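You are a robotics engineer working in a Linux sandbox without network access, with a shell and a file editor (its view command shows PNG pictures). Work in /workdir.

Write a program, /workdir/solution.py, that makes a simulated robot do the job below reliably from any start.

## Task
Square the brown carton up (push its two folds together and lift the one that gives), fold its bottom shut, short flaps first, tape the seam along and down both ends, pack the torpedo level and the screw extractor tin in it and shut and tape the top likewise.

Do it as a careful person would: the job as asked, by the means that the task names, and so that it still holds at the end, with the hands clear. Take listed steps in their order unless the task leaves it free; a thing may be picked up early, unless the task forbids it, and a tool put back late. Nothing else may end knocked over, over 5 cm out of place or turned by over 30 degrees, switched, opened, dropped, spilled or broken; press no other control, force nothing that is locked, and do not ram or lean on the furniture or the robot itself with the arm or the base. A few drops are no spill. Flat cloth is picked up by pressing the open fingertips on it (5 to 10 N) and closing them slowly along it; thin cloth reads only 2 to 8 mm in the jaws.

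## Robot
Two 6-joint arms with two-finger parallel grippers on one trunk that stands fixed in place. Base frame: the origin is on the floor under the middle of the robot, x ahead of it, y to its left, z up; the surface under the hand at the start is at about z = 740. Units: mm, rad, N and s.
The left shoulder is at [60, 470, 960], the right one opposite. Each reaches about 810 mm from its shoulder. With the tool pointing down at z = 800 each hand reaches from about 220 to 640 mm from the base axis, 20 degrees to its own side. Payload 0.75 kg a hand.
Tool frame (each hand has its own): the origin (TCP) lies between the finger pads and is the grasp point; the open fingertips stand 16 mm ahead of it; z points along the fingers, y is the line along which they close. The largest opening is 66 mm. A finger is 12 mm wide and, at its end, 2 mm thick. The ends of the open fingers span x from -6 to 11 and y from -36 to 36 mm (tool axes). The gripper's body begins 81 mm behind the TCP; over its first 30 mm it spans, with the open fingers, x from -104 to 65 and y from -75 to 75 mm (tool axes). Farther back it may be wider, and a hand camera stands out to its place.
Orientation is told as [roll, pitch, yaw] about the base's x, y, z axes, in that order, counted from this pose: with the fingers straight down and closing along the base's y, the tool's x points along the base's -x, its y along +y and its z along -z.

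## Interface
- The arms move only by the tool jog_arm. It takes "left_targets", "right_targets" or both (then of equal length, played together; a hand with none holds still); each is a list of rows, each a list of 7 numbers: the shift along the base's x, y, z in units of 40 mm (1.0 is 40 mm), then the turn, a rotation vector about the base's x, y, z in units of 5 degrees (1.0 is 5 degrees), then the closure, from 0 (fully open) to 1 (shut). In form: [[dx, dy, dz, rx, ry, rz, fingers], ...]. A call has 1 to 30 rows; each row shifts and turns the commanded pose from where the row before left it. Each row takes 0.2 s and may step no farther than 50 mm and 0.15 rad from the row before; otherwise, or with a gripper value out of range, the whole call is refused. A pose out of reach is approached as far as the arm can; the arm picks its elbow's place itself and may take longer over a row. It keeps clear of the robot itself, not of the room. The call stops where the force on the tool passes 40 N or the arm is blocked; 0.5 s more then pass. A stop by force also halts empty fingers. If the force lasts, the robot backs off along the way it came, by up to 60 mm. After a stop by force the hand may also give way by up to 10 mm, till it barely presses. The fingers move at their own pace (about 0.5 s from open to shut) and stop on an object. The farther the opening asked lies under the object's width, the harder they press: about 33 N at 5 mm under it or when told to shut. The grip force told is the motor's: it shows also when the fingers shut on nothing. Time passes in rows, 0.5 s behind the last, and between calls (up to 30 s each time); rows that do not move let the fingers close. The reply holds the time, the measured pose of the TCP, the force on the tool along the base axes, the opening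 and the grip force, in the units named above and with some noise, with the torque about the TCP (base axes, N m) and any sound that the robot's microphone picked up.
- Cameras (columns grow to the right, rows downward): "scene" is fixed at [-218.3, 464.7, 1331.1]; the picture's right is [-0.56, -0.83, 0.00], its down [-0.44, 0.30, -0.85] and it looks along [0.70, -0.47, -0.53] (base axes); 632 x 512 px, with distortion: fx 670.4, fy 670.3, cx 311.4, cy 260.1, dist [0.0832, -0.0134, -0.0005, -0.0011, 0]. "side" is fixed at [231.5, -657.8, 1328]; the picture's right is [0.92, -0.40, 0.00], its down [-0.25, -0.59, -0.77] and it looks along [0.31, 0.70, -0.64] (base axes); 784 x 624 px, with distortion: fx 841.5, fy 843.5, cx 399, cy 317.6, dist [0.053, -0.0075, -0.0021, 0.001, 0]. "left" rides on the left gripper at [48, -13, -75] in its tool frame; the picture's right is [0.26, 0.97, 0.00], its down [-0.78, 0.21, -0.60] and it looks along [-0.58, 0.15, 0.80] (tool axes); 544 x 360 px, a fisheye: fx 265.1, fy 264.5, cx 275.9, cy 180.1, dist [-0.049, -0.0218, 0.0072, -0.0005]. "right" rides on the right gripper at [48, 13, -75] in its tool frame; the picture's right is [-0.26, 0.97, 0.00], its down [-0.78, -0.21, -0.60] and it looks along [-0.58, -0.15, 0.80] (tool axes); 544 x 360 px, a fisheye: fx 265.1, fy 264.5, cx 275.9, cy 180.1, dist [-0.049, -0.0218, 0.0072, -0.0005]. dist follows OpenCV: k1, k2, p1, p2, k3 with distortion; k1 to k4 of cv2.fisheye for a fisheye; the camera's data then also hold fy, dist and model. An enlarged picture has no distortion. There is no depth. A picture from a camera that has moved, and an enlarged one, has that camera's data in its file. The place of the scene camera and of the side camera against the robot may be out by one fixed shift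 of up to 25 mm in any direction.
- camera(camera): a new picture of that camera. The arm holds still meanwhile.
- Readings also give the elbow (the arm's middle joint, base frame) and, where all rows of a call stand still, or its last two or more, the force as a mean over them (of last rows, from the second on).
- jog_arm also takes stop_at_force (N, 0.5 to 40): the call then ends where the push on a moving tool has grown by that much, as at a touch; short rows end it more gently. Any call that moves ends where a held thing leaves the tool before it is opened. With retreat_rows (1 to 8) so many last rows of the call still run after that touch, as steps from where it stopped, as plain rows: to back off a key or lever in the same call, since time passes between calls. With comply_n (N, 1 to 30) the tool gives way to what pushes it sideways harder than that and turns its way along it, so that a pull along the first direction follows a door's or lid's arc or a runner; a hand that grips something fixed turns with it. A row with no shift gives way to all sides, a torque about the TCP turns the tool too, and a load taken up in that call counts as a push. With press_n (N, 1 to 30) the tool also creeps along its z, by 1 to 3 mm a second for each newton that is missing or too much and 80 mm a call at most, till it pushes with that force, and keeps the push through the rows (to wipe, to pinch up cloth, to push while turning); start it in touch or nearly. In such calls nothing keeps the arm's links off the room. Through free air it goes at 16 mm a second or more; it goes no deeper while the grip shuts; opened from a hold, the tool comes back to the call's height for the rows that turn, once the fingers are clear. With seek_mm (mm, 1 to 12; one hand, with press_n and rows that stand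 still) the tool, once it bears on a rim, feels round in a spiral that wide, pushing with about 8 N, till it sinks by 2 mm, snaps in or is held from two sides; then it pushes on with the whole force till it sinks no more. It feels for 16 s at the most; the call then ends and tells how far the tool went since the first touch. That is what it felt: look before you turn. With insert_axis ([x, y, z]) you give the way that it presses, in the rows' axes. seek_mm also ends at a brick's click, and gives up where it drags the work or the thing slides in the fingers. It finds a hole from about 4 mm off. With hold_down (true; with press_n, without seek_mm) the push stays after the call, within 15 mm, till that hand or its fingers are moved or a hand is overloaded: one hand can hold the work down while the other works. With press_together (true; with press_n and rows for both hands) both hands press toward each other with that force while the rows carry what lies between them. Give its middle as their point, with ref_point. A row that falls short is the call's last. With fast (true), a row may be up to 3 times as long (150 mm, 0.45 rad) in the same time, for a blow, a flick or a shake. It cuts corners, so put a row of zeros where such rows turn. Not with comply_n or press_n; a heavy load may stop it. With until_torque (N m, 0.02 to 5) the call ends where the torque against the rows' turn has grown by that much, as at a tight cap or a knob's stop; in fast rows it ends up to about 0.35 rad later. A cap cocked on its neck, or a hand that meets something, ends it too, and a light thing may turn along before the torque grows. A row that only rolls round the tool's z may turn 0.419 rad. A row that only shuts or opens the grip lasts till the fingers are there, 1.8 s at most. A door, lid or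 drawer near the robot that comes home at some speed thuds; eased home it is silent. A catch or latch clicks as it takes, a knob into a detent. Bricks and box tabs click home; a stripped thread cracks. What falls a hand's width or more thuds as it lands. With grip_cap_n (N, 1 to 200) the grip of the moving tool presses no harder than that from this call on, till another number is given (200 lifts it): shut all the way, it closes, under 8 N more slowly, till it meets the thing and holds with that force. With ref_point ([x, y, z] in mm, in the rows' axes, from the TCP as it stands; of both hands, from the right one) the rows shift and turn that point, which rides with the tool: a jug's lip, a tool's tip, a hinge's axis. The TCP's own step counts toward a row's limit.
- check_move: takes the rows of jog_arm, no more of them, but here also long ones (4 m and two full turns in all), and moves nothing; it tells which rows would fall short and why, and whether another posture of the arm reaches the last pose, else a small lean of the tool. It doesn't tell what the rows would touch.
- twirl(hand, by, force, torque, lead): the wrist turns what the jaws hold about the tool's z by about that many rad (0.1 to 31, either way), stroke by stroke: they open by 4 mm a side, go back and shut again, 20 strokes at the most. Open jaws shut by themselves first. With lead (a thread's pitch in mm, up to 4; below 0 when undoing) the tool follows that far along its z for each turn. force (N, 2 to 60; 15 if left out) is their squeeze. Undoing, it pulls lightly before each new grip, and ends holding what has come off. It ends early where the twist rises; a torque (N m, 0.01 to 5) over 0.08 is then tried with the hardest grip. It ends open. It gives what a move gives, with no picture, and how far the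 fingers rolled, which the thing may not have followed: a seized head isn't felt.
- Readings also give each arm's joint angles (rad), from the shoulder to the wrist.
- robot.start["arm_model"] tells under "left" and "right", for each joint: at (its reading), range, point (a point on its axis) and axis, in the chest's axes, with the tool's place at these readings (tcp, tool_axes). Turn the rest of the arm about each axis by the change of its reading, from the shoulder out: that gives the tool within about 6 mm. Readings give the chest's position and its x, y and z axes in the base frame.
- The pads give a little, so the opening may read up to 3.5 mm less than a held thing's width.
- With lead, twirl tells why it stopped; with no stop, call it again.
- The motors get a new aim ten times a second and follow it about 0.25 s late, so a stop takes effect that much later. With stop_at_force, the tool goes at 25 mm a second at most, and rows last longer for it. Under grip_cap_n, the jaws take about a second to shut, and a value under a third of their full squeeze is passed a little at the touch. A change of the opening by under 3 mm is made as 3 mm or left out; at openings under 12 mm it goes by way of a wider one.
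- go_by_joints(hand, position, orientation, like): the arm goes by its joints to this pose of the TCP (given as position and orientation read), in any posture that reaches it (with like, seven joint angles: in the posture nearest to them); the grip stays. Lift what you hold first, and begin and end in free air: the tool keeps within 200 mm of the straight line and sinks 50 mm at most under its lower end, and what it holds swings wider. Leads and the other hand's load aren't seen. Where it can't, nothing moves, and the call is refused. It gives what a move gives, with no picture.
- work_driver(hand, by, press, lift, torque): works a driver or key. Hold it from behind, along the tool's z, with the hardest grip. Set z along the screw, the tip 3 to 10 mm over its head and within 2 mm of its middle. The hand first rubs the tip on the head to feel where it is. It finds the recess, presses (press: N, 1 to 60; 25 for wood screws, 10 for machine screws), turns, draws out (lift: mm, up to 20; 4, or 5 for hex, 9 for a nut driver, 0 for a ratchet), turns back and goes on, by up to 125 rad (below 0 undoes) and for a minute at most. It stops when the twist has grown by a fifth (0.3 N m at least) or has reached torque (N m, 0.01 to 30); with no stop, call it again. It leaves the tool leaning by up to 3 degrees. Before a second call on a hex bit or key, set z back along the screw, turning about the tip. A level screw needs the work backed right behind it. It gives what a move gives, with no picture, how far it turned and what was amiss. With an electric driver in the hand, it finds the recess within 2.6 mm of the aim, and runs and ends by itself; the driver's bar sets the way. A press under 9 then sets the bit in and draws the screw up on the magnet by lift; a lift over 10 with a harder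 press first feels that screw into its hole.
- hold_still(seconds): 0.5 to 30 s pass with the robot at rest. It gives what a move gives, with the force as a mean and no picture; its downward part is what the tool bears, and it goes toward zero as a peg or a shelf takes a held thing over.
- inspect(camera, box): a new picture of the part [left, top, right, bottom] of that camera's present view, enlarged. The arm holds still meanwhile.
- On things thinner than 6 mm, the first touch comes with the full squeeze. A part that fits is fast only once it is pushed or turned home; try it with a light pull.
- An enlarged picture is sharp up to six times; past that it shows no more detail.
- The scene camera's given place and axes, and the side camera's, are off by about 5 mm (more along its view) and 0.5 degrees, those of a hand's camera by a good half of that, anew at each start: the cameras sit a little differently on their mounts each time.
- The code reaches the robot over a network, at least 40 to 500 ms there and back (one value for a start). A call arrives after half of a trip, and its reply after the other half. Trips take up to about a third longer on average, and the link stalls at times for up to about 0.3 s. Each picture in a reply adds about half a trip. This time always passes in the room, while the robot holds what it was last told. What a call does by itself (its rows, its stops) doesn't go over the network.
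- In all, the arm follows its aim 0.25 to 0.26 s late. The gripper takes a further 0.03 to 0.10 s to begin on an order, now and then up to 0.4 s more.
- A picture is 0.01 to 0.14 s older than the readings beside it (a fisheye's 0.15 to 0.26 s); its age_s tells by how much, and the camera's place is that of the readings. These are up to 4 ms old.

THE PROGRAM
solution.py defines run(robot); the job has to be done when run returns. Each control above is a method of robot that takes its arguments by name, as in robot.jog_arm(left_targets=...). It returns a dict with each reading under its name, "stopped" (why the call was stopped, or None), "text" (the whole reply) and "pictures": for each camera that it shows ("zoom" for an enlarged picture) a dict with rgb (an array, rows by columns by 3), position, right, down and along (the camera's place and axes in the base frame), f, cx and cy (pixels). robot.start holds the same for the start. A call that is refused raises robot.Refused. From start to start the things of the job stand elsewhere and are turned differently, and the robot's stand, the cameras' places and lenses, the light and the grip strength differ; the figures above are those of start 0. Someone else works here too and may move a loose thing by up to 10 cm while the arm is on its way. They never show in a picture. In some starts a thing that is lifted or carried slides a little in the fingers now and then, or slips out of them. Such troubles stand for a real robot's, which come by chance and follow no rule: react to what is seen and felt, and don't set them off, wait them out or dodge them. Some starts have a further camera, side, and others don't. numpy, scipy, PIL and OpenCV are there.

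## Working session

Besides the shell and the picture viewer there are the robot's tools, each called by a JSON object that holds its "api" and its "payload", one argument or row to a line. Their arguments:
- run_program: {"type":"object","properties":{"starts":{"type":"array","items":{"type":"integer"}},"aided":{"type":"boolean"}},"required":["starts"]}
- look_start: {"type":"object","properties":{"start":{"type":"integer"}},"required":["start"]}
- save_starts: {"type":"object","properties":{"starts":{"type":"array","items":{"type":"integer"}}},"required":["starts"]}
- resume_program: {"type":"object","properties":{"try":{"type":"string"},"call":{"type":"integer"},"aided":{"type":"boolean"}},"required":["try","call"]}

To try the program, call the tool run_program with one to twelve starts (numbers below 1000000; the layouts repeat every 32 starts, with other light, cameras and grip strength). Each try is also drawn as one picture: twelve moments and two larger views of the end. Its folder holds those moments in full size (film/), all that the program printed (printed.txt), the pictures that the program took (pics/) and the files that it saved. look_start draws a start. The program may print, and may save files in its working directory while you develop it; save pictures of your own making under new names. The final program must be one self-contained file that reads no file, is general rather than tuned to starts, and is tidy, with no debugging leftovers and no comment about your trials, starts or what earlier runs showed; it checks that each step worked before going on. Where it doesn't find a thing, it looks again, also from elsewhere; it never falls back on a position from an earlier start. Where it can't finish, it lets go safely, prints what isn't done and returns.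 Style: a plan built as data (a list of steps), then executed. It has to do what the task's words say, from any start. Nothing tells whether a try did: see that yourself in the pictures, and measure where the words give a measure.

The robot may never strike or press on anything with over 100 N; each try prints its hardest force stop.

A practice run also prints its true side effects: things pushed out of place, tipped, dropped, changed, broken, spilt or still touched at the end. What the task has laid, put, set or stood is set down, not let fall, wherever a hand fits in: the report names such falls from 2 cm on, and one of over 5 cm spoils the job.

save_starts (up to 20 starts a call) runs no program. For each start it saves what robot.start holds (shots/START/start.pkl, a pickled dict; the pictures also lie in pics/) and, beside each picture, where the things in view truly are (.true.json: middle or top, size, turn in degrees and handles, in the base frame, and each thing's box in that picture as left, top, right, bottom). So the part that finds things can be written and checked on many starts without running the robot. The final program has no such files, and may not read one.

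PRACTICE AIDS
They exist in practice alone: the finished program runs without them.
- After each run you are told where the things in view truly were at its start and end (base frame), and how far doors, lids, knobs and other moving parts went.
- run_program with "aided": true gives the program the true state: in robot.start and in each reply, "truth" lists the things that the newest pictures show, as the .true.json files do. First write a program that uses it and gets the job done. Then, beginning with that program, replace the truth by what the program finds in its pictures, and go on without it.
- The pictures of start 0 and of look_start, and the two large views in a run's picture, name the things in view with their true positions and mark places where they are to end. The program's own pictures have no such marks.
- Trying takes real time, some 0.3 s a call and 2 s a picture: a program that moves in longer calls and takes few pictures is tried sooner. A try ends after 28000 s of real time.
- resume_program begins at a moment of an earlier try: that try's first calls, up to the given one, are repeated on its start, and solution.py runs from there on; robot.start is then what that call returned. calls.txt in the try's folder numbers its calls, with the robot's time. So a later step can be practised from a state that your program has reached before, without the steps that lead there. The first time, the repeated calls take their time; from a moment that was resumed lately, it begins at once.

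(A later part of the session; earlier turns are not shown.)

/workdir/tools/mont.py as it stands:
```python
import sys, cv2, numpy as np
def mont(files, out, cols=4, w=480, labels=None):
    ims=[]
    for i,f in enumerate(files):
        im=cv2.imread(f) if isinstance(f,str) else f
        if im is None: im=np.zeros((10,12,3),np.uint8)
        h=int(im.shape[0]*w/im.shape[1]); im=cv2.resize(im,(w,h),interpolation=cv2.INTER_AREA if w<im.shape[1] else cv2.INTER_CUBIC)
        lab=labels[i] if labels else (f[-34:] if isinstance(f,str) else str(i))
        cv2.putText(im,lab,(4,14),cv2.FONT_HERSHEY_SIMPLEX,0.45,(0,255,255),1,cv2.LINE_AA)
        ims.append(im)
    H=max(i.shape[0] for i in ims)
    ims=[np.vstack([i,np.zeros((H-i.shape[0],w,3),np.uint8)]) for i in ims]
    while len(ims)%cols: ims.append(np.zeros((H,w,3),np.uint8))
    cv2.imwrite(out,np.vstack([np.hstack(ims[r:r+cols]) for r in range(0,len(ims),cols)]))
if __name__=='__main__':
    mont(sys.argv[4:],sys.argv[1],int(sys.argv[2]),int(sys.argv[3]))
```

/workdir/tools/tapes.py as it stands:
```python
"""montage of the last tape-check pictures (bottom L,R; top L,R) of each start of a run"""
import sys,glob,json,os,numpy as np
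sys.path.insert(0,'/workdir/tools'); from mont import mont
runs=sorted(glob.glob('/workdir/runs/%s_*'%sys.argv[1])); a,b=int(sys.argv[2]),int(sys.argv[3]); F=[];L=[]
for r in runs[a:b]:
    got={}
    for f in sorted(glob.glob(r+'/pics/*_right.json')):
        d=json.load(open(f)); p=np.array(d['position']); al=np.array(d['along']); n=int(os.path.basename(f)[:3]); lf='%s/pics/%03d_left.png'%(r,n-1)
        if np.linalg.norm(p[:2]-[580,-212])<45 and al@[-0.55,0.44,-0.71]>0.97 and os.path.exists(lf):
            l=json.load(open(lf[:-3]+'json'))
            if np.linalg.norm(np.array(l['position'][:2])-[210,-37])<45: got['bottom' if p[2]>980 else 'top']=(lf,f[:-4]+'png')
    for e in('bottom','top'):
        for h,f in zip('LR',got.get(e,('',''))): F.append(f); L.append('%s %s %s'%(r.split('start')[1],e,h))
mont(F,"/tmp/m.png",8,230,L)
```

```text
truly, at the end (base frame, mm): brown carton middle [442.0, -35.0, 792.0], turned -27.0 degrees; torpedo level middle [410.0, -74.0, 766.0], turned 150.0 degrees; brown carton inside top [403.0, -112.0, 748.0], turned -27.0 degrees; screw extractor tin middle [373.0, -135.0, 762.0], turned -27.0 degrees; brown carton back top flap middle [382.0, -150.0, 843.0], turned to 90.0 degrees (shut 90.0, open 0.0); brown carton back wall middle [362.0, -189.0, 792.0], turned to 89.3 degrees (shut 90.0, open 0.0); brown carton right top flap middle [473.0, -147.0, 839.0], turned to 90.1 degrees (shut 90.0, open 0.0); brown carton right wall middle [511.0, -167.0, 792.0], turned to 90.7 degrees (shut 90.0, open 0.0); brown carton left top flap middle [332.0, -77.0, 839.0], turned to 90.0 degrees (shut 90.0, open 0.0); brown carton front top flap middle [423.0, -73.0, 843.0], turned to 90.3 degrees (shut 90.0, open 0.0); brown carton back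 bottom flap middle [382.0, -150.0, 742.0], turned to 90.0 degrees (shut 90.0, open 0.0); brown carton right bottom flap middle [473.0, -147.0, 745.0], turned to 89.8 degrees (shut 90.0, open 0.0); red tape gun middle [414.0, -564.0, 769.0], turned 5.0 degrees; brown carton left wall middle [293.0, -57.0, 792.0], turned to 90.7 degrees (shut 90.0, open 0.0); brown carton left bottom flap middle [332.0, -77.0, 745.0], turned to 89.8 degrees (shut 90.0, open 0.0); brown carton front bottom flap middle [423.0, -73.0, 742.0], turned to 90.0 degrees (shut 90.0, open 0.0)
truly, parts that move: brown carton left wall turns from 90 (shut) to 0 (open) degrees: 2 at the start, 2 to 135 on the way, 90.7 at the end; brown carton left bottom flap turns from 90 (shut) to 0 (open) degrees: 0 at the start, 0 to 133.2 on the way, 89.8 at the end; brown carton back bottom flap turns from 90 (shut) to 0 (open) degrees: 0 at the start, 0 to 90.3 on the way, 90 at the end; brown carton left top flap turns from 90 (shut) to 0 (open) degrees: 0 at the start, 0 to 128.4 on the way, 90 at the end; brown carton front bottom flap turns from 90 (shut) to 0 (open) degrees: 0 at the start, 0 to 90.3 on the way, 90 at the end; brown carton back wall turns from 90 (shut) to 0 (open) degrees: 178 at the start, 45 to 178 on the way, 89.3 at the end; brown carton right bottom flap turns from 90 (shut) to 0 (open) degrees: -0 at the start, -0 to 159.4 on the way, 89.8 at the end; brown carton right wall turns from 90 (shut) to 0 (open) degrees: 2 at the start, 2 to 135 on the way, 90.7 at the end
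The carton is packed and taped shut.

start 130: the program ran to its end; ended at 834 s after 462 calls; force stops 0; side effects: none; picture: runs/098_start130/film.png
truly, at the start (base frame, mm): brown carton middle [478.0, -97.0, 742.0], turned -93.0 degrees; torpedo level middle [447.0, 177.0, 759.0], turned 58.0 degrees; brown carton inside top [434.0, -94.0, 828.0], turned -93.0 degrees; screw extractor tin middle [581.0, 135.0, 755.0], turned -61.0 degrees; brown carton front bottom flap middle [385.0, -92.0, 742.0], turned to 0.0 degrees (shut 90.0, open 0.0); brown carton left bottom flap middle [390.0, -57.0, 749.0], turned to 0.0 degrees (shut 90.0, open 0.0); brown carton back bottom flap middle [377.0, -262.0, 752.0], turned to 0.0 degrees (shut 90.0, open 0.0); brown carton right bottom flap middle [379.0, -297.0, 745.0], turned to -0.0 degrees (shut 90.0, open 0.0); brown carton left wall middle [480.0, -61.0, 749.0], turned to 2.0 degrees (shut 90.0, open 0.0); brown carton back wall middle [470.0, -266.0, 752.0], turned to 178.0 degrees (shut 90.0, open 0.0); brown carton right wall middle [469.0, -301.0, 745.0], turned to 2.0 degrees (shut 90.0, open 0.0); brown carton left top flap middle [570.0, -66.0, 749.0], turned to 0.0 degrees (shut 90.0, open 0.0); brown carton front top flap middle [572.0, -101.0, 742.0], turned to 0.0 degrees (shut 90.0, open 0.0); brown carton back top flap middle [564.0, -271.0, 752.0], turned to 0.0 degrees (shut 90.0, open 0.0); brown carton right top flap middle [558.0, -306.0, 745.0], turned to -0.0 degrees (shut 90.0, open 0.0)
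truly, at the end (base frame, mm): brown carton middle [453.0, -33.0, 792.0], turned -26.0 degrees; torpedo level middle [416.0, -79.0, 766.0], turned -24.0 degrees; brown carton inside top [416.0, -112.0, 748.0], turned -26.0 degrees; screw extractor tin middle [381.0, -134.0, 761.0], turned -26.0 degrees; brown carton back top flap middle [394.0, -150.0, 843.0], turned to 90.0 degrees (shut 90.0, open 0.0); brown carton back wall middle [375.0, -189.0, 792.0], turned to 88.9 degrees (shut 90.0, open 0.0); brown carton right top flap middle [485.0, -144.0, 839.0], turned to 90.0 degrees (shut 90.0, open 0.0); brown carton left top flap middle [343.0, -78.0, 839.0], turned to 90.0 degrees (shut 90.0, open 0.0); brown carton front top flap middle [434.0, -72.0, 843.0], turned to 90.3 degrees (shut 90.0, open 0.0); brown carton right wall middle [524.0, -164.0, 792.0], turned to 91.1 degrees (shut 90.0, open 0.0); brown carton back bottom flap middle [394.0, -150.0, 742.0], turned to 90.0 degrees (shut 90.0, open 0.0); red tape gun middle [527.0, -478.0, 769.0], turned -12.0 degrees; brown carton left wall middle [304.0, -58.0, 792.0], turned to 91.1 degrees (shut 90.0, open 0.0); brown carton left bottom flap middle [343.0, -78.0, 745.0], turned to 89.8 degrees (shut 90.0, open 0.0); brown carton front bottom flap middle [434.0, -72.0, 742.0], turned to 90.0 degrees (shut 90.0, open 0.0)
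truly, parts that move: brown carton front bottom flap turns from 90 (shut) to 0 (open) degrees: 0 at the start, 0 to 90.3 on the way, 90 at the end; brown carton left bottom flap turns from 90 (shut) to 0 (open) degrees: 0 at the start, 0 to 128.7 on the way, 89.8 at the end; brown carton back bottom flap turns from 90 (shut) to 0 (open) degrees: 0 at the start, 0 to 90.3 on the way, 90 at the end; brown carton right bottom flap turns from 90 (shut) to 0 (open) degrees: -0 at the start, -0 to 161 on the way, 89.8 at the end; brown carton left wall turns from 90 (shut) to 0 (open) degrees: 2 at the start, 2 to 135 on the way, 91.1 at the end; brown carton back wall turns from 90 (shut) to 0 (open) degrees: 178 at the start, 45 to 178 on the way, 88.9 at the end; brown carton right wall turns from 90 (shut) to 0 (open) degrees: 2 at the start, 2 to 135 on the way, 91.1 at the end; brown carton left top flap turns from 90 (shut) to 0 (open) degrees: 0 at the start, 0 to 127.5 on the way, 90 at the end
The carton is packed and taped shut.

start 131: the program ran to its end; ended at 752 s after 405 calls; force stops 0; side effects: none; picture: runs/098_start131/film.png
truly, at the start (base frame, mm): brown carton middle [418.0, -4.0, 742.0], turned -92.0 degrees; torpedo level middle [353.0, 262.0, 759.0], turned 47.0 degrees; brown carton inside top [374.0, -2.0, 828.0], turned -92.0 degrees; screw extractor tin middle [515.0, 284.0, 755.0], turned -47.0 degrees; brown carton front bottom flap middle [324.0, 0.0, 742.0], turned to 0.0 degrees (shut 90.0, open 0.0); brown carton left bottom flap middle [330.0, 35.0, 749.0], turned to 0.0 degrees (shut 90.0, open 0.0); brown carton back bottom flap middle [318.0, -170.0, 752.0], turned to 0.0 degrees (shut 90.0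, open 0.0); brown carton right bottom flap middle [320.0, -205.0, 745.0], turned to -0.0 degrees (shut 90.0, open 0.0); brown carton left wall middle [419.0, 31.0, 749.0], turned to 2.0 degrees (shut 90.0, open 0.0); brown carton back wall middle [412.0, -173.0, 752.0], turned to 178.0 degrees (shut 90.0, open 0.0); brown carton right wall middle [410.0, -209.0, 745.0], turned to 2.0 degrees (shut 90.0, open 0.0); brown carton left top flap middle [509.0, 28.0, 749.0], turned to 0.0 degrees (shut 90.0, open 0.0); brown carton front top flap middle [512.0, -7.0, 742.0], turned to 0.0 degrees (shut 90.0, open 0.0); brown carton back top flap middle [505.0, -177.0, 752.0], turned to 0.0 degrees (shut 90.0, open 0.0); brown carton right top flap middle [500.0, -212.0, 745.0], turned to -0.0 degrees (shut 90.0, open 0.0)
truly, at the end (base frame, mm): brown carton middle [448.0, -37.0, 792.0], turned -26.0 degrees; torpedo level middle [413.0, -71.0, 766.0], turned -23.0 degrees; brown carton inside top [410.0, -114.0, 748.0], turned -26.0 degrees; screw extractor tin middle [376.0, -135.0, 761.0], turned -26.0 degrees; brown carton back top flap middle [387.0, -152.0, 843.0], turned to 90.1 degrees (shut 90.0, open 0.0); brown carton back wall middle [368.0, -191.0, 792.0], turned to 89.0 degrees (shut 90.0, open 0.0); brown carton right top flap middle [479.0, -148.0, 839.0], turned to 90.1 degrees (shut 90.0, open 0.0); red tape gun middle [470.0, -428.0, 769.0], turned -18.0 degrees; brown carton left top flap middle [337.0, -80.0, 839.0], turned to 90.0 degrees (shut 90.0, open 0.0); brown carton right wall middle [517.0, -168.0, 792.0], turned to 91.0 degrees (shut 90.0, open 0.0); brown carton front top flap middle [429.0, -75.0, 843.0], turned to 90.3 degrees (shut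 90.0, open 0.0); brown carton back bottom flap middle [387.0, -152.0, 742.0], turned to 90.0 degrees (shut 90.0, open 0.0); brown carton right bottom flap middle [479.0, -148.0, 745.0], turned to 89.8 degrees (shut 90.0, open 0.0); brown carton left wall middle [299.0, -60.0, 792.0], turned to 91.0 degrees (shut 90.0, open 0.0); brown carton left bottom flap middle [337.0, -80.0, 745.0], turned to 89.7 degrees (shut 90.0, open 0.0); brown carton front bottom flap middle [429.0, -75.0, 742.0], turned to 90.0 degrees (shut 90.0, open 0.0)
truly, parts that move: brown carton front bottom flap turns from 90 (shut) to 0 (open) degrees: 0 at the start, 0 to 90.3 on the way, 90 at the end; brown carton left bottom flap turns from 90 (shut) to 0 (open) degrees: 0 at the start, 0 to 132.3 on the way, 89.7 at the end; brown carton back bottom flap turns from 90 (shut) to 0 (open) degrees: 0 at the start, 0 to 90.3 on the way, 90 at the end; brown carton right bottom flap turns from 90 (shut) to 0 (open) degrees: -0 at the start, -0 to 159.2 on the way, 89.8 at the end; brown carton left wall turns from 90 (shut) to 0 (open) degrees: 2 at the start, 2 to 135 on the way, 91 at the end; brown carton back wall turns from 90 (shut) to 0 (open) degrees: 178 at the start, 45 to 178 on the way, 89 at the end; brown carton right wall turns from 90 (shut) to 0 (open) degrees: 2 at the start, 2 to 135 on the way, 91 at the end; brown carton left top flap turns from 90 (shut) to 0 (open) degrees: 0 at the start, 0 to 124.2 on the way, 90 at the end
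The carton is packed and taped shut.

start 132: the program ran to its end; ended at 904 s after 458 calls; force stops 0; side effects: none; picture: runs/098_start132/film.png
truly, at the start (base frame, mm): brown carton middle [389.0, -195.0, 742.0], turned -93.0 degrees; torpedo level middle [278.0, 67.0, 759.0], turned -41.0 degrees; brown carton inside top [344.0, -193.0, 828.0], turned -93.0 degrees; screw extractor tin middle [540.0, 95.0, 755.0], turned 148.0 degrees; brown carton back wall middle [381.0, -365.0, 752.0], turned to 178.0 degrees (shut 90.0, open 0.0); brown carton back bottom flap middle [287.0, -360.0, 752.0], turned to 0.0 degrees (shut 90.0, open 0.0); brown carton right wall middle [379.0, -400.0, 745.0], turned to 2.0 degrees (shut 90.0, open 0.0); brown carton right bottom flap middle [289.0, -395.0, 745.0], turned to -0.0 degrees (shut 90.0, open 0.0); brown carton back top flap middle [474.0, -369.0, 752.0], turned to 0.0 degrees (shut 90.0, open 0.0); brown carton front bottom flap middle [295.0, -190.0, 742.0], turned to 0.0 degrees (shut 90.0, open 0.0); brown carton left wall middle [391.0, -160.0, 749.0], turned to 2.0 degrees (shut 90.0, open 0.0); brown carton left bottom flap middle [301.0, -155.0, 749.0], turned to 0.0 degrees (shut 90.0, open 0.0); brown carton right top flap middle [469.0, -404.0, 745.0], turned to -0.0 degrees (shut 90.0, open 0.0); brown carton front top flap middle [483.0, -200.0, 742.0], turned to 0.0 degrees (shut 90.0, open 0.0); brown carton left top flap middle [481.0, -164.0, 749.0], turned to 0.0 degrees (shut 90.0, open 0.0); red tape gun middle [481.0, -548.0, 769.0], turned -13.0 degrees
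truly, at the end (base frame, mm): brown carton middle [447.0, -27.0, 792.0], turned -26.0 degrees; torpedo level middle [409.0, -59.0, 766.0], turned -22.0 degrees; brown carton inside top [410.0, -105.0, 748.0], turned -26.0 degrees; screw extractor tin middle [380.0, -125.0, 762.0], turned 155.0 degrees; brown carton back top flap middle [388.0, -144.0, 843.0], turned to 90.0 degrees (shut 90.0, open 0.0); brown carton back wall middle [369.0, -182.0, 792.0], turned to 89.0 degrees (shut 90.0, open 0.0); brown carton right top flap middle [480.0, -138.0, 839.0], turned to 90.0 degrees (shut 90.0, open 0.0); brown carton left top flap middle [337.0, -72.0, 839.0], turned to 90.0 degrees (shut 90.0, open 0.0); brown carton front top flap middle [429.0, -66.0, 843.0], turned to 90.3 degrees (shut 90.0, open 0.0); brown carton right wall middle [518.0, -157.0, 792.0], turned to 91.0 degrees (shut 90.0, open 0.0); brown carton back bottom flap middle [388.0, -144.0, 742.0], turned to 90.0 degrees (shut 90.0, open 0.0); brown carton right bottom flap middle [480.0, -138.0, 745.0], turned to 89.8 degrees (shut 90.0, open 0.0); brown carton left wall middle [298.0, -52.0, 792.0], turned to 91.0 degrees (shut 90.0, open 0.0); red tape gun middle [479.0, -547.0, 769.0], turned -14.0 degrees; brown carton left bottom flap middle [337.0, -72.0, 745.0], turned to 89.8 degrees (shut 90.0, open 0.0); brown carton front bottom flap middle [429.0, -66.0, 742.0], turned to 90.0 degrees (shut 90.0, open 0.0)
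truly, parts that move: brown carton back wall turns from 90 (shut) to 0 (open) degrees: 178 at the start, 45 to 178 on the way, 89 at the end; brown carton back bottom flap turns from 90 (shut) to 0 (open) degrees: 0 at the start, -1.5 to 90.3 on the way, 90 at the end; brown carton right wall turns from 90 (shut) to 0 (open) degrees: 2 at the start, 2 to 135 on the way, 91 at the end; brown carton right bottom flap turns from 90 (shut) to 0 (open) degrees: -0 at the start, -0 to 158.4 on the way, 89.8 at the end; brown carton back top flap turns from 90 (shut) to 0 (open) degrees: 0 at the start, -0.5 to 90.3 on the way, 90 at the end; brown carton front bottom flap turns from 90 (shut) to 0 (open) degrees: 0 at the start, -1.5 to 90.3 on the way, 90 at the end; brown carton left wall turns from 90 (shut) to 0 (open) degrees: 2 at the start, 2 to 135 on the way, 91 at the end; brown carton left bottom flap turns from 90 (shut) to 0 (open) degrees: 0 at the start, 0 to 134.5 on the way, 89.8 at the end
Trouble in the step 'lay the tape gun down after the top': stopped in row 13 (right hand): the held thing left the tool; the commanded pose is now the measured one
The carton is packed and taped shut.

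start 133: the program ran to its end; ended at 847 s after 413 calls; force stops 0; side effects: none; picture: runs/098_start133/film.png
truly, at the start (base frame, mm): brown carton middle [365.0, -68.0, 742.0], turned -104.0 degrees; torpedo level middle [439.0, 254.0, 759.0], turned 108.0 degrees; brown carton inside top [322.0, -57.0, 828.0], turned -104.0 degrees; screw extractor tin middle [275.0, 212.0, 755.0], turned 144.0 degrees; brown carton left bottom flap middle [287.0, -12.0, 749.0], turned to 0.0 degrees (shut 90.0, open 0.0); brown carton front bottom flap middle [274.0, -45.0, 742.0], turned to 0.0 degrees (shut 90.0, open 0.0); brown carton left wall middle [374.0, -34.0, 749.0], turned to 2.0 degrees (shut 90.0, open 0.0); brown carton back bottom flap middle [233.0, -210.0, 752.0], turned to 0.0 degrees (shut 90.0, open 0.0); brown carton back wall middle [324.0, -233.0, 752.0], turned to 178.0 degrees (shut 90.0, open 0.0); brown carton left top flap middle [461.0, -56.0, 749.0], turned to 0.0 degrees (shut 90.0, open 0.0); brown carton right bottom flap middle [229.0, -245.0, 745.0], turned to -0.0 degrees (shut 90.0, open 0.0); brown carton front top flap middle [457.0, -91.0, 742.0], turned to 0.0 degrees (shut 90.0, open 0.0); brown carton right wall middle [316.0, -267.0, 745.0], turned to 2.0 degrees (shut 90.0, open 0.0); brown carton back top flap middle [415.0, -256.0, 752.0], turned to 0.0 degrees (shut 90.0, open 0.0); brown carton right top flap middle [403.0, -289.0, 745.0], turned to -0.0 degrees (shut 90.0, open 0.0)
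truly, at the end (base frame, mm): brown carton middle [449.0, -39.0, 792.0], turned -27.0 degrees; torpedo level middle [411.0, -68.0, 766.0], turned 158.0 degrees; brown carton inside top [409.0, -116.0, 748.0], turned -27.0 degrees; brown carton back top flap middle [387.0, -153.0, 843.0], turned to 90.1 degrees (shut 90.0, open 0.0); brown carton back wall middle [367.0, -192.0, 792.0], turned to 88.9 degrees (shut 90.0, open 0.0); brown carton right top flap middle [478.0, -150.0, 839.0], turned to 90.0 degrees (shut 90.0, open 0.0); brown carton left top flap middle [337.0, -81.0, 839.0], turned to 90.0 degrees (shut 90.0, open 0.0); brown carton front top flap middle [429.0, -77.0, 843.0], turned to 90.3 degrees (shut 90.0, open 0.0); brown carton right wall middle [516.0, -170.0, 792.0], turned to 91.1 degrees (shut 90.0, open 0.0); brown carton back bottom flap middle [387.0, -153.0, 742.0], turned to 90.0 degrees (shut 90.0, open 0.0); red tape gun middle [543.0, -461.0, 769.0], turned 1.0 degrees; brown carton left wall middle [299.0, -60.0, 792.0], turned to 91.1 degrees (shut 90.0, open 0.0); brown carton left bottom flap middle [337.0, -81.0, 745.0], turned to 89.8 degrees (shut 90.0, open 0.0); brown carton front bottom flap middle [429.0, -77.0, 742.0], turned to 90.0 degrees (shut 90.0, open 0.0); leaflet middle [691.0, -160.0, 873.0], turned -97.0 degrees
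truly, parts that move: brown carton left bottom flap turns from 90 (shut) to 0 (open) degrees: 0 at the start, 0 to 126.2 on the way, 89.8 at the end; brown carton front bottom flap turns from 90 (shut) to 0 (open) degrees: 0 at the start, -0.1 to 90.3 on the way, 90 at the end; brown carton left wall turns from 90 (shut) to 0 (open) degrees: 2 at the start, 2 to 135 on the way, 91.1 at the end; brown carton back bottom flap turns from 90 (shut) to 0 (open) degrees: 0 at the start, 0 to 90.3 on the way, 90 at the end; brown carton back wall turns from 90 (shut) to 0 (open) degrees: 178 at the start, 45 to 178 on the way, 88.9 at the end; brown carton left top flap turns from 90 (shut) to 0 (open) degrees: 0 at the start, 0 to 124.5 on the way, 90 at the end; brown carton right bottom flap turns from 90 (shut) to 0 (open) degrees: -0 at the start, -0 to 162.5 on the way, 89.8 at the end; brown carton front top flap turns from 90 (shut) to 0 (open) degrees: 0 at the start, -1.3 to 90.3 on the way, 90.3 at the end
The carton is packed and taped shut.

start 134: the program ran to its end; ended at 969 s after 436 calls; force stops 0; side effects: none; picture: runs/098_start134/film.png
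truly, at the start (base frame, mm): brown carton middle [461.0, -243.0, 742.0], turned -67.0 degrees; torpedo level middle [358.0, -20.0, 759.0], turned 170.0 degrees; brown carton inside top [420.0, -260.0, 828.0], turned -67.0 degrees; screw extractor tin middle [429.0, 136.0, 755.0], turned -157.0 degrees; brown carton left bottom flap middle [365.0, -246.0, 749.0], turned to 0.0 degrees (shut 90.0, open 0.0); brown carton front bottom flap middle [375.0, -280.0, 742.0], turned to 0.0 degrees (shut 90.0, open 0.0); brown carton left wall middle [448.0, -211.0, 749.0], turned to 2.0 degrees (shut 90.0, open 0.0); brown carton back bottom flap middle [441.0, -436.0, 752.0], turned to 0.0 degrees (shut 90.0, open 0.0); brown carton back wall middle [527.0, -400.0, 752.0], turned to 178.0 degrees (shut 90.0, open 0.0); brown carton left top flap middle [531.0, -176.0, 749.0], turned to 0.0 degrees (shut 90.0, open 0.0); brown carton front top flap middle [548.0, -207.0, 742.0], turned to 0.0 degrees (shut 90.0, open 0.0); brown carton back top flap middle [614.0, -364.0, 752.0], turned to 0.0 degrees (shut 90.0, open 0.0)
truly, at the end (base frame, mm): brown carton middle [443.0, -39.0, 792.0], turned -28.0 degrees; torpedo level middle [400.0, -72.0, 766.0], turned 153.0 degrees; brown carton inside top [402.0, -115.0, 748.0], turned -28.0 degrees; screw extractor tin middle [370.0, -136.0, 761.0], turned 152.0 degrees; brown carton back top flap middle [381.0, -154.0, 843.0], turned to 90.1 degrees (shut 90.0, open 0.0); brown carton back wall middle [361.0, -192.0, 792.0], turned to 89.8 degrees (shut 90.0, open 0.0); brown carton front top flap middle [423.0, -77.0, 843.0], turned to 90.3 degrees (shut 90.0, open 0.0); brown carton left top flap middle [332.0,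 -79.0, 839.0], turned to 90.0 degrees (shut 90.0, open 0.0); brown carton back bottom flap middle [381.0, -154.0, 742.0], turned to 90.0 degrees (shut 90.0, open 0.0); brown carton left wall middle [294.0, -59.0, 792.0], turned to 90.2 degrees (shut 90.0, open 0.0); brown carton left bottom flap middle [332.0, -79.0, 745.0], turned to 89.8 degrees (shut 90.0, open 0.0); brown carton front bottom flap middle [423.0, -77.0, 742.0], turned to 90.0 degrees (shut 90.0, open 0.0); red tape gun middle [426.0, -652.0, 769.0], turned 20.0 degrees
truly, parts that move: brown carton left bottom flap turns from 90 (shut) to 0 (open) degrees: 0 at the start, 0 to 131.8 on the way, 89.8 at the end; brown carton front bottom flap turns from 90 (shut) to 0 (open) degrees: 0 at the start, 0 to 90.3 on the way, 90 at the end; brown carton left wall turns from 90 (shut) to 0 (open) degrees: 2 at the start, 2 to 135 on the way, 90.2 at the end; brown carton back bottom flap turns from 90 (shut) to 0 (open) degrees: 0 at the start, 0 to 90.3 on the way, 90 at the end; brown carton back wall turns from 90 (shut) to 0 (open) degrees: 178 at the start, 45 to 178 on the way, 89.8 at the end; brown carton left top flap turns from 90 (shut) to 0 (open) degrees: 0 at the start, 0 to 128.4 on the way, 90 at the end; brown carton front top flap turns from 90 (shut) to 0 (open) degrees: 0 at the start, -1.1 to 90.3 on the way, 90.3 at the end; brown carton back top flap turns from 90 (shut) to 0 (open) degrees: 0 at the start, -1.4 to 90.3 on the way, 90.1 at the end
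Trouble in the step 'lay the tape gun down after the bottom': stopped in row 8 (right hand): the held thing left the tool; the commanded pose is now the measured one
The carton is packed and taped shut.

start 135: the program ran to its end; ended at 922 s after 415 calls; force stops 0; side effects: none; picture: runs/098_start135/film.png
truly, at the start (base frame, mm): brown carton middle [333.0, -73.0, 742.0], turned -73.0 degrees; torpedo level middle [469.0, 127.0, 759.0], turned -14.0 degrees; brown carton inside top [291.0, -86.0, 828.0], turned -73.0 degrees; screw extractor tin middle [541.0, 257.0, 755.0], turned 87.0 degrees; brown carton back wall middle [383.0, -235.0, 752.0], turned to 178.0 degrees (shut 90.0, open 0.0); brown carton back bottom flap middle [293.0, -263.0, 752.0], turned to 0.0 degrees (shut 90.0, open 0.0); brown carton left wall middle [323.0, -39.0, 749.0], turned to 2.0 degrees (shut 90.0, open 0.0); brown carton left top flap middle [409.0, -13.0, 749.0], turned to 0.0 degrees (shut 90.0, open 0.0); brown carton front bottom flap middle [244.0, -100.0, 742.0], turned to 0.0 degrees (shut 90.0, open 0.0); brown carton left bottom flap middle [237.0, -65.0, 749.0], turned to 0.0 degrees (shut 90.0, open 0.0); brown carton right wall middle [393.0, -269.0, 745.0], turned to 2.0 degrees (shut 90.0, open 0.0); brown carton back top flap middle [473.0, -208.0, 752.0], turned to 0.0 degrees (shut 90.0, open 0.0); brown carton right bottom flap middle [307.0, -295.0, 745.0], turned to -0.0 degrees (shut 90.0, open 0.0); brown carton front top flap middle [423.0, -45.0, 742.0], turned to 0.0 degrees (shut 90.0, open 0.0); brown carton right top flap middle [479.0, -243.0, 745.0], turned to -0.0 degrees (shut 90.0, open 0.0)
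truly, at the end (base frame, mm): brown carton middle [460.0, -31.0, 792.0], turned -24.0 degrees; torpedo level middle [426.0, -70.0, 766.0], turned -25.0 degrees; brown carton inside top [424.0, -110.0, 748.0], turned -24.0 degrees; screw extractor tin middle [397.0, -133.0, 762.0], turned 156.0 degrees; brown carton back top flap middle [405.0, -150.0, 843.0], turned to 90.0 degrees (shut 90.0, open 0.0); brown carton back wall middle [387.0, -189.0, 792.0], turned to 89.8 degrees (shut 90.0, open 0.0); brown carton right top flap middle [495.0, -143.0, 839.0], turned to 90.2 degrees (shut 90.0, open 0.0); brown carton left top flap middle [352.0, -78.0, 839.0], turned to 90.0 degrees (shut 90.0, open 0.0); brown carton front top flap middle [442.0, -71.0, 843.0], turned to 90.3 degrees (shut 90.0, open 0.0); red tape gun middle [410.0, -530.0, 769.0], turned 26.0 degrees; brown carton right wall middle [534.0, -161.0, 792.0], turned to 90.2 degrees (shut 90.0, open 0.0); brown carton back bottom flap middle [405.0, -150.0, 742.0], turned to 90.0 degrees (shut 90.0, open 0.0); brown carton left wall middle [312.0, -60.0, 792.0], turned to 90.2 degrees (shut 90.0, open 0.0); brown carton left bottom flap middle [352.0, -78.0, 745.0], turned to 89.8 degrees (shut 90.0, open 0.0); brown carton front bottom flap middle [442.0, -71.0, 742.0], turned to 90.0 degrees (shut 90.0, open 0.0)
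truly, parts that move: brown carton back wall turns from 90 (shut) to 0 (open) degrees: 178 at the start, 45 to 178 on the way, 89.8 at the end; brown carton back bottom flap turns from 90 (shut) to 0 (open) degrees: 0 at the start, 0 to 90.5 on the way, 90 at the end; brown carton left wall turns from 90 (shut) to 0 (open) degrees: 2 at the start, 2 to 135 on the way, 90.2 at the end; brown carton left top flap turns from 90 (shut) to 0 (open) degrees: 0 at the start, 0 to 125.9 on the way, 90 at the end; brown carton front bottom flap turns from 90 (shut) to 0 (open) degrees: 0 at the start, 0 to 90.5 on the way, 90 at the end; brown carton left bottom flap turns from 90 (shut) to 0 (open) degrees: 0 at the start, 0 to 133.7 on the way, 89.8 at the end; brown carton right wall turns from 90 (shut) to 0 (open) degrees: 2 at the start, 2 to 135 on the way, 90.2 at the end; brown carton back top flap turns from 90 (shut) to 0 (open) degrees: 0 at the start, -1.4 to 90.3 on the way, 90 at the end
The carton is packed and taped shut.
```

```bash
cd /workdir; python3 - <<'E'
s=open('tools/tapes.py').read()
s=s.replace("lf='%s/pics/%03d_left.png'%(r,n-1)","lf=max(g for g in glob.glob(r+'/pics/*_left.png') if int(os.path.basename(g)[:3])<=n)")
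open('tools/tapes.py','w').write(s)
E
python3 tools/tapes.py 095 10 11; cp /tmp/m.png /tmp/a.png; python3 tools/tapes.py 098 0 12; python3 -c "
import cv2,numpy as np
a,b=cv2.imread('/tmp/m.png'),cv2.imread('/tmp/a.png'); cv2.imwrite('/tmp/m.png',np.vstack([a,b]))"
```

```text
(no output)
```

View /tmp/m.png

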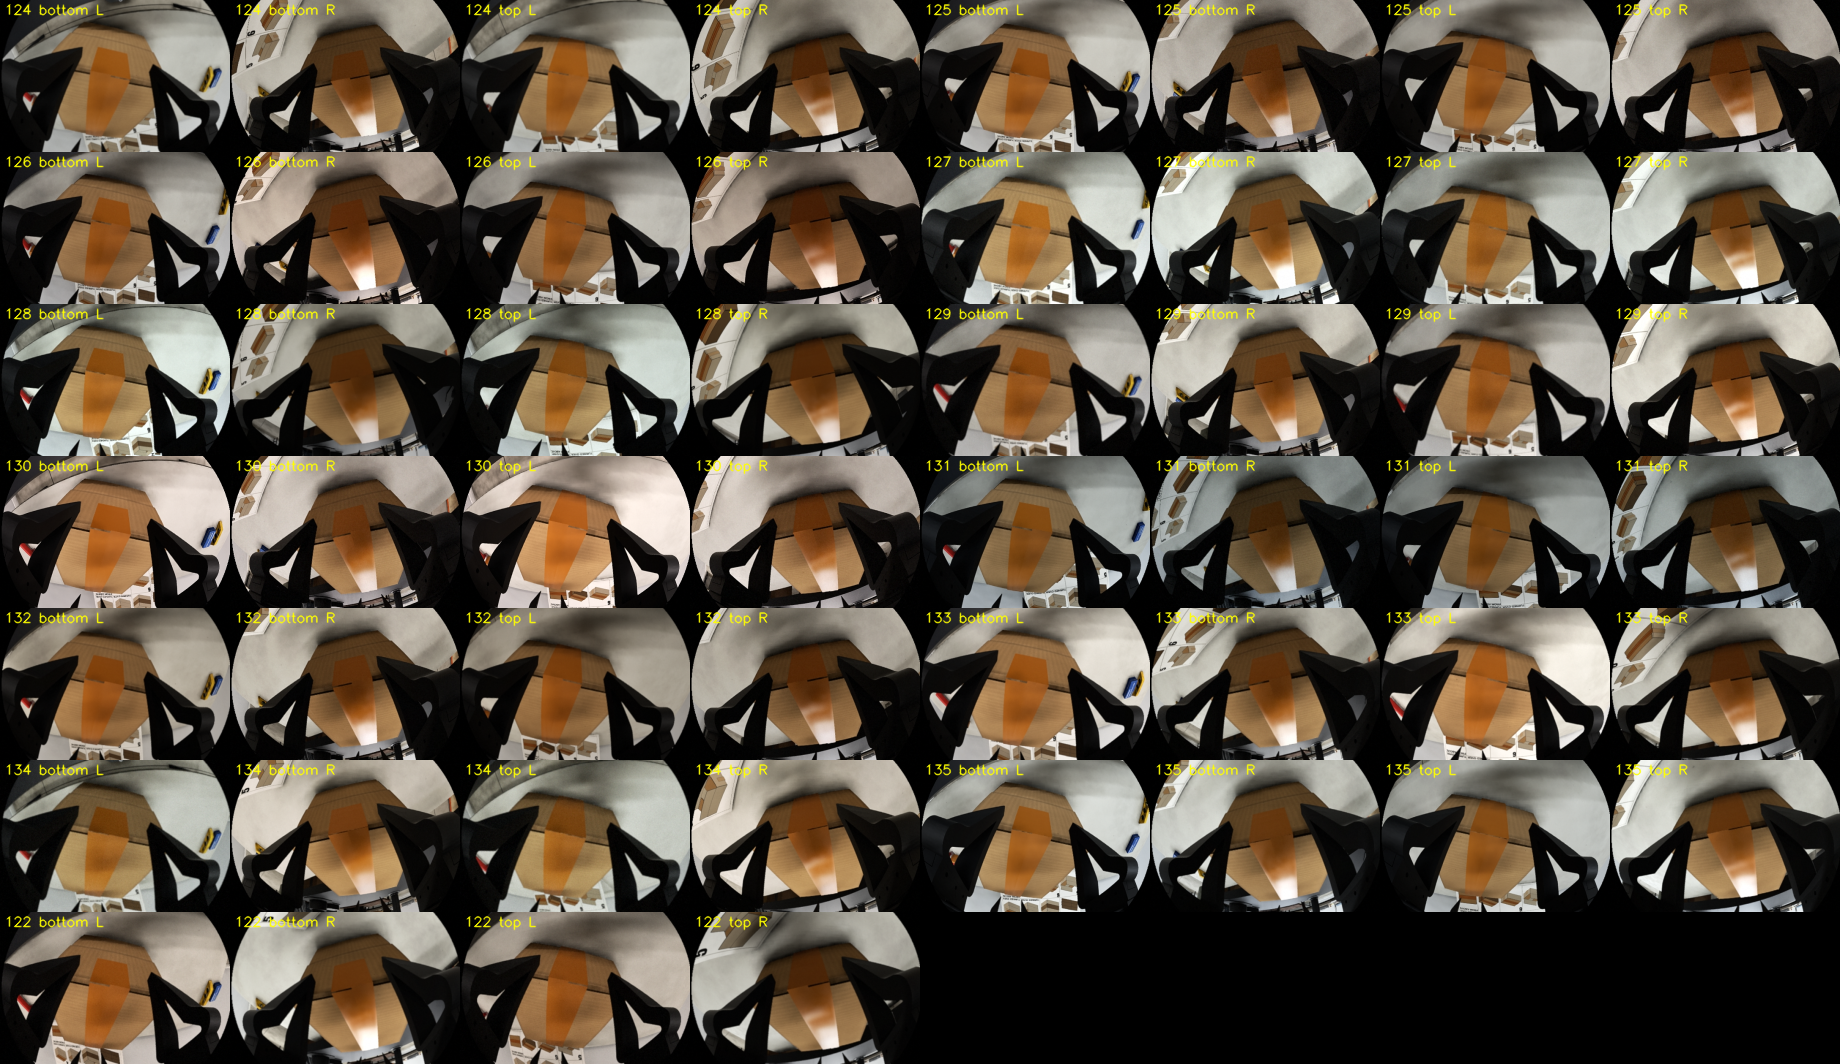

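```bash
cd /workdir; cmp final.py solution.py && echo same; wc -l solution.py; ls runs/098_start133/ runs/098_start133/film; ls runs/098_start133/pics | grep png | tail -60 | tr '\n' ' '; echo; cat runs/098_start133/printed.txt | head -50
```

```text
same
1570 solution.py
runs/098_start133/:
calls.txt
film
film.png
pics
printed.txt
solution.py

runs/098_start133/film:
00_0s.png
01_45s.png
02_69s.png
03_104s.png
04_136s.png
05_199s.png
06_255s.png
07_361s.png
08_457s.png
09_637s.png
10_749s.png
11_847s.png
138_right.png 140_left.png 141_right.png 156_left.png 157_right.png 160_left.png 161_right.png 178_left.png 179_right.png 183_right.png 186_right.png 194_left.png 231_right.png 239_left.png 240_right.png 244_left.png 245_right.png 256_left.png 257_right.png 261_left.png 262_right.png 277_left.png 278_right.png 280_left.png 281_right.png 282_left.png 285_left.png 289_left.png 302_left.png 303_right.png 304_left.png 306_left.png 307_right.png 308_left.png 312_left.png 315_left.png 326_left.png 327_right.png 328_left.png 331_left.png 332_right.png 350_left.png 351_right.png 353_left.png 354_right.png 367_left.png 368_right.png 370_left.png 371_right.png 386_left.png 387_right.png 391_right.png 393_right.png 400_left.png 435_right.png 443_left.png 444_right.png 447_right.png 450_right.png 459_right.png 
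The carton is packed and taped shut.
```

View /workdir/runs/098_start133/film.png

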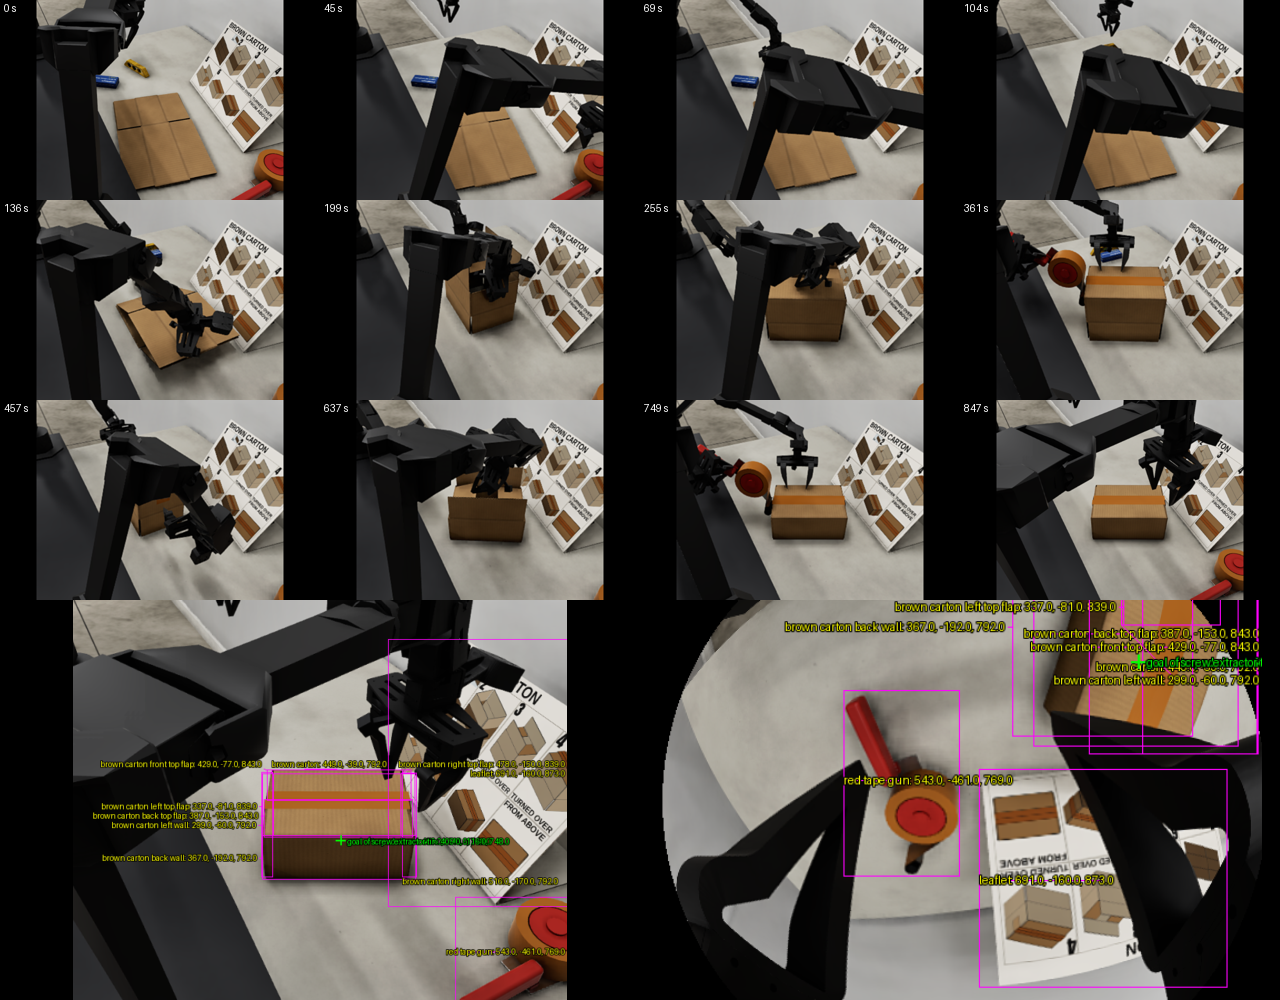

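```bash
cd /workdir; P=runs/098_start133/pics; python3 tools/mont.py /tmp/m.png 3 520 $P/302_left.png $P/303_right.png $P/326_left.png $P/327_right.png $P/331_left.png $P/332_right.png; ls -la /tmp/m.png
```

```text
-rw-r--r-- 1 agent agent 1497406 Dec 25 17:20 /tmp/m.png
```

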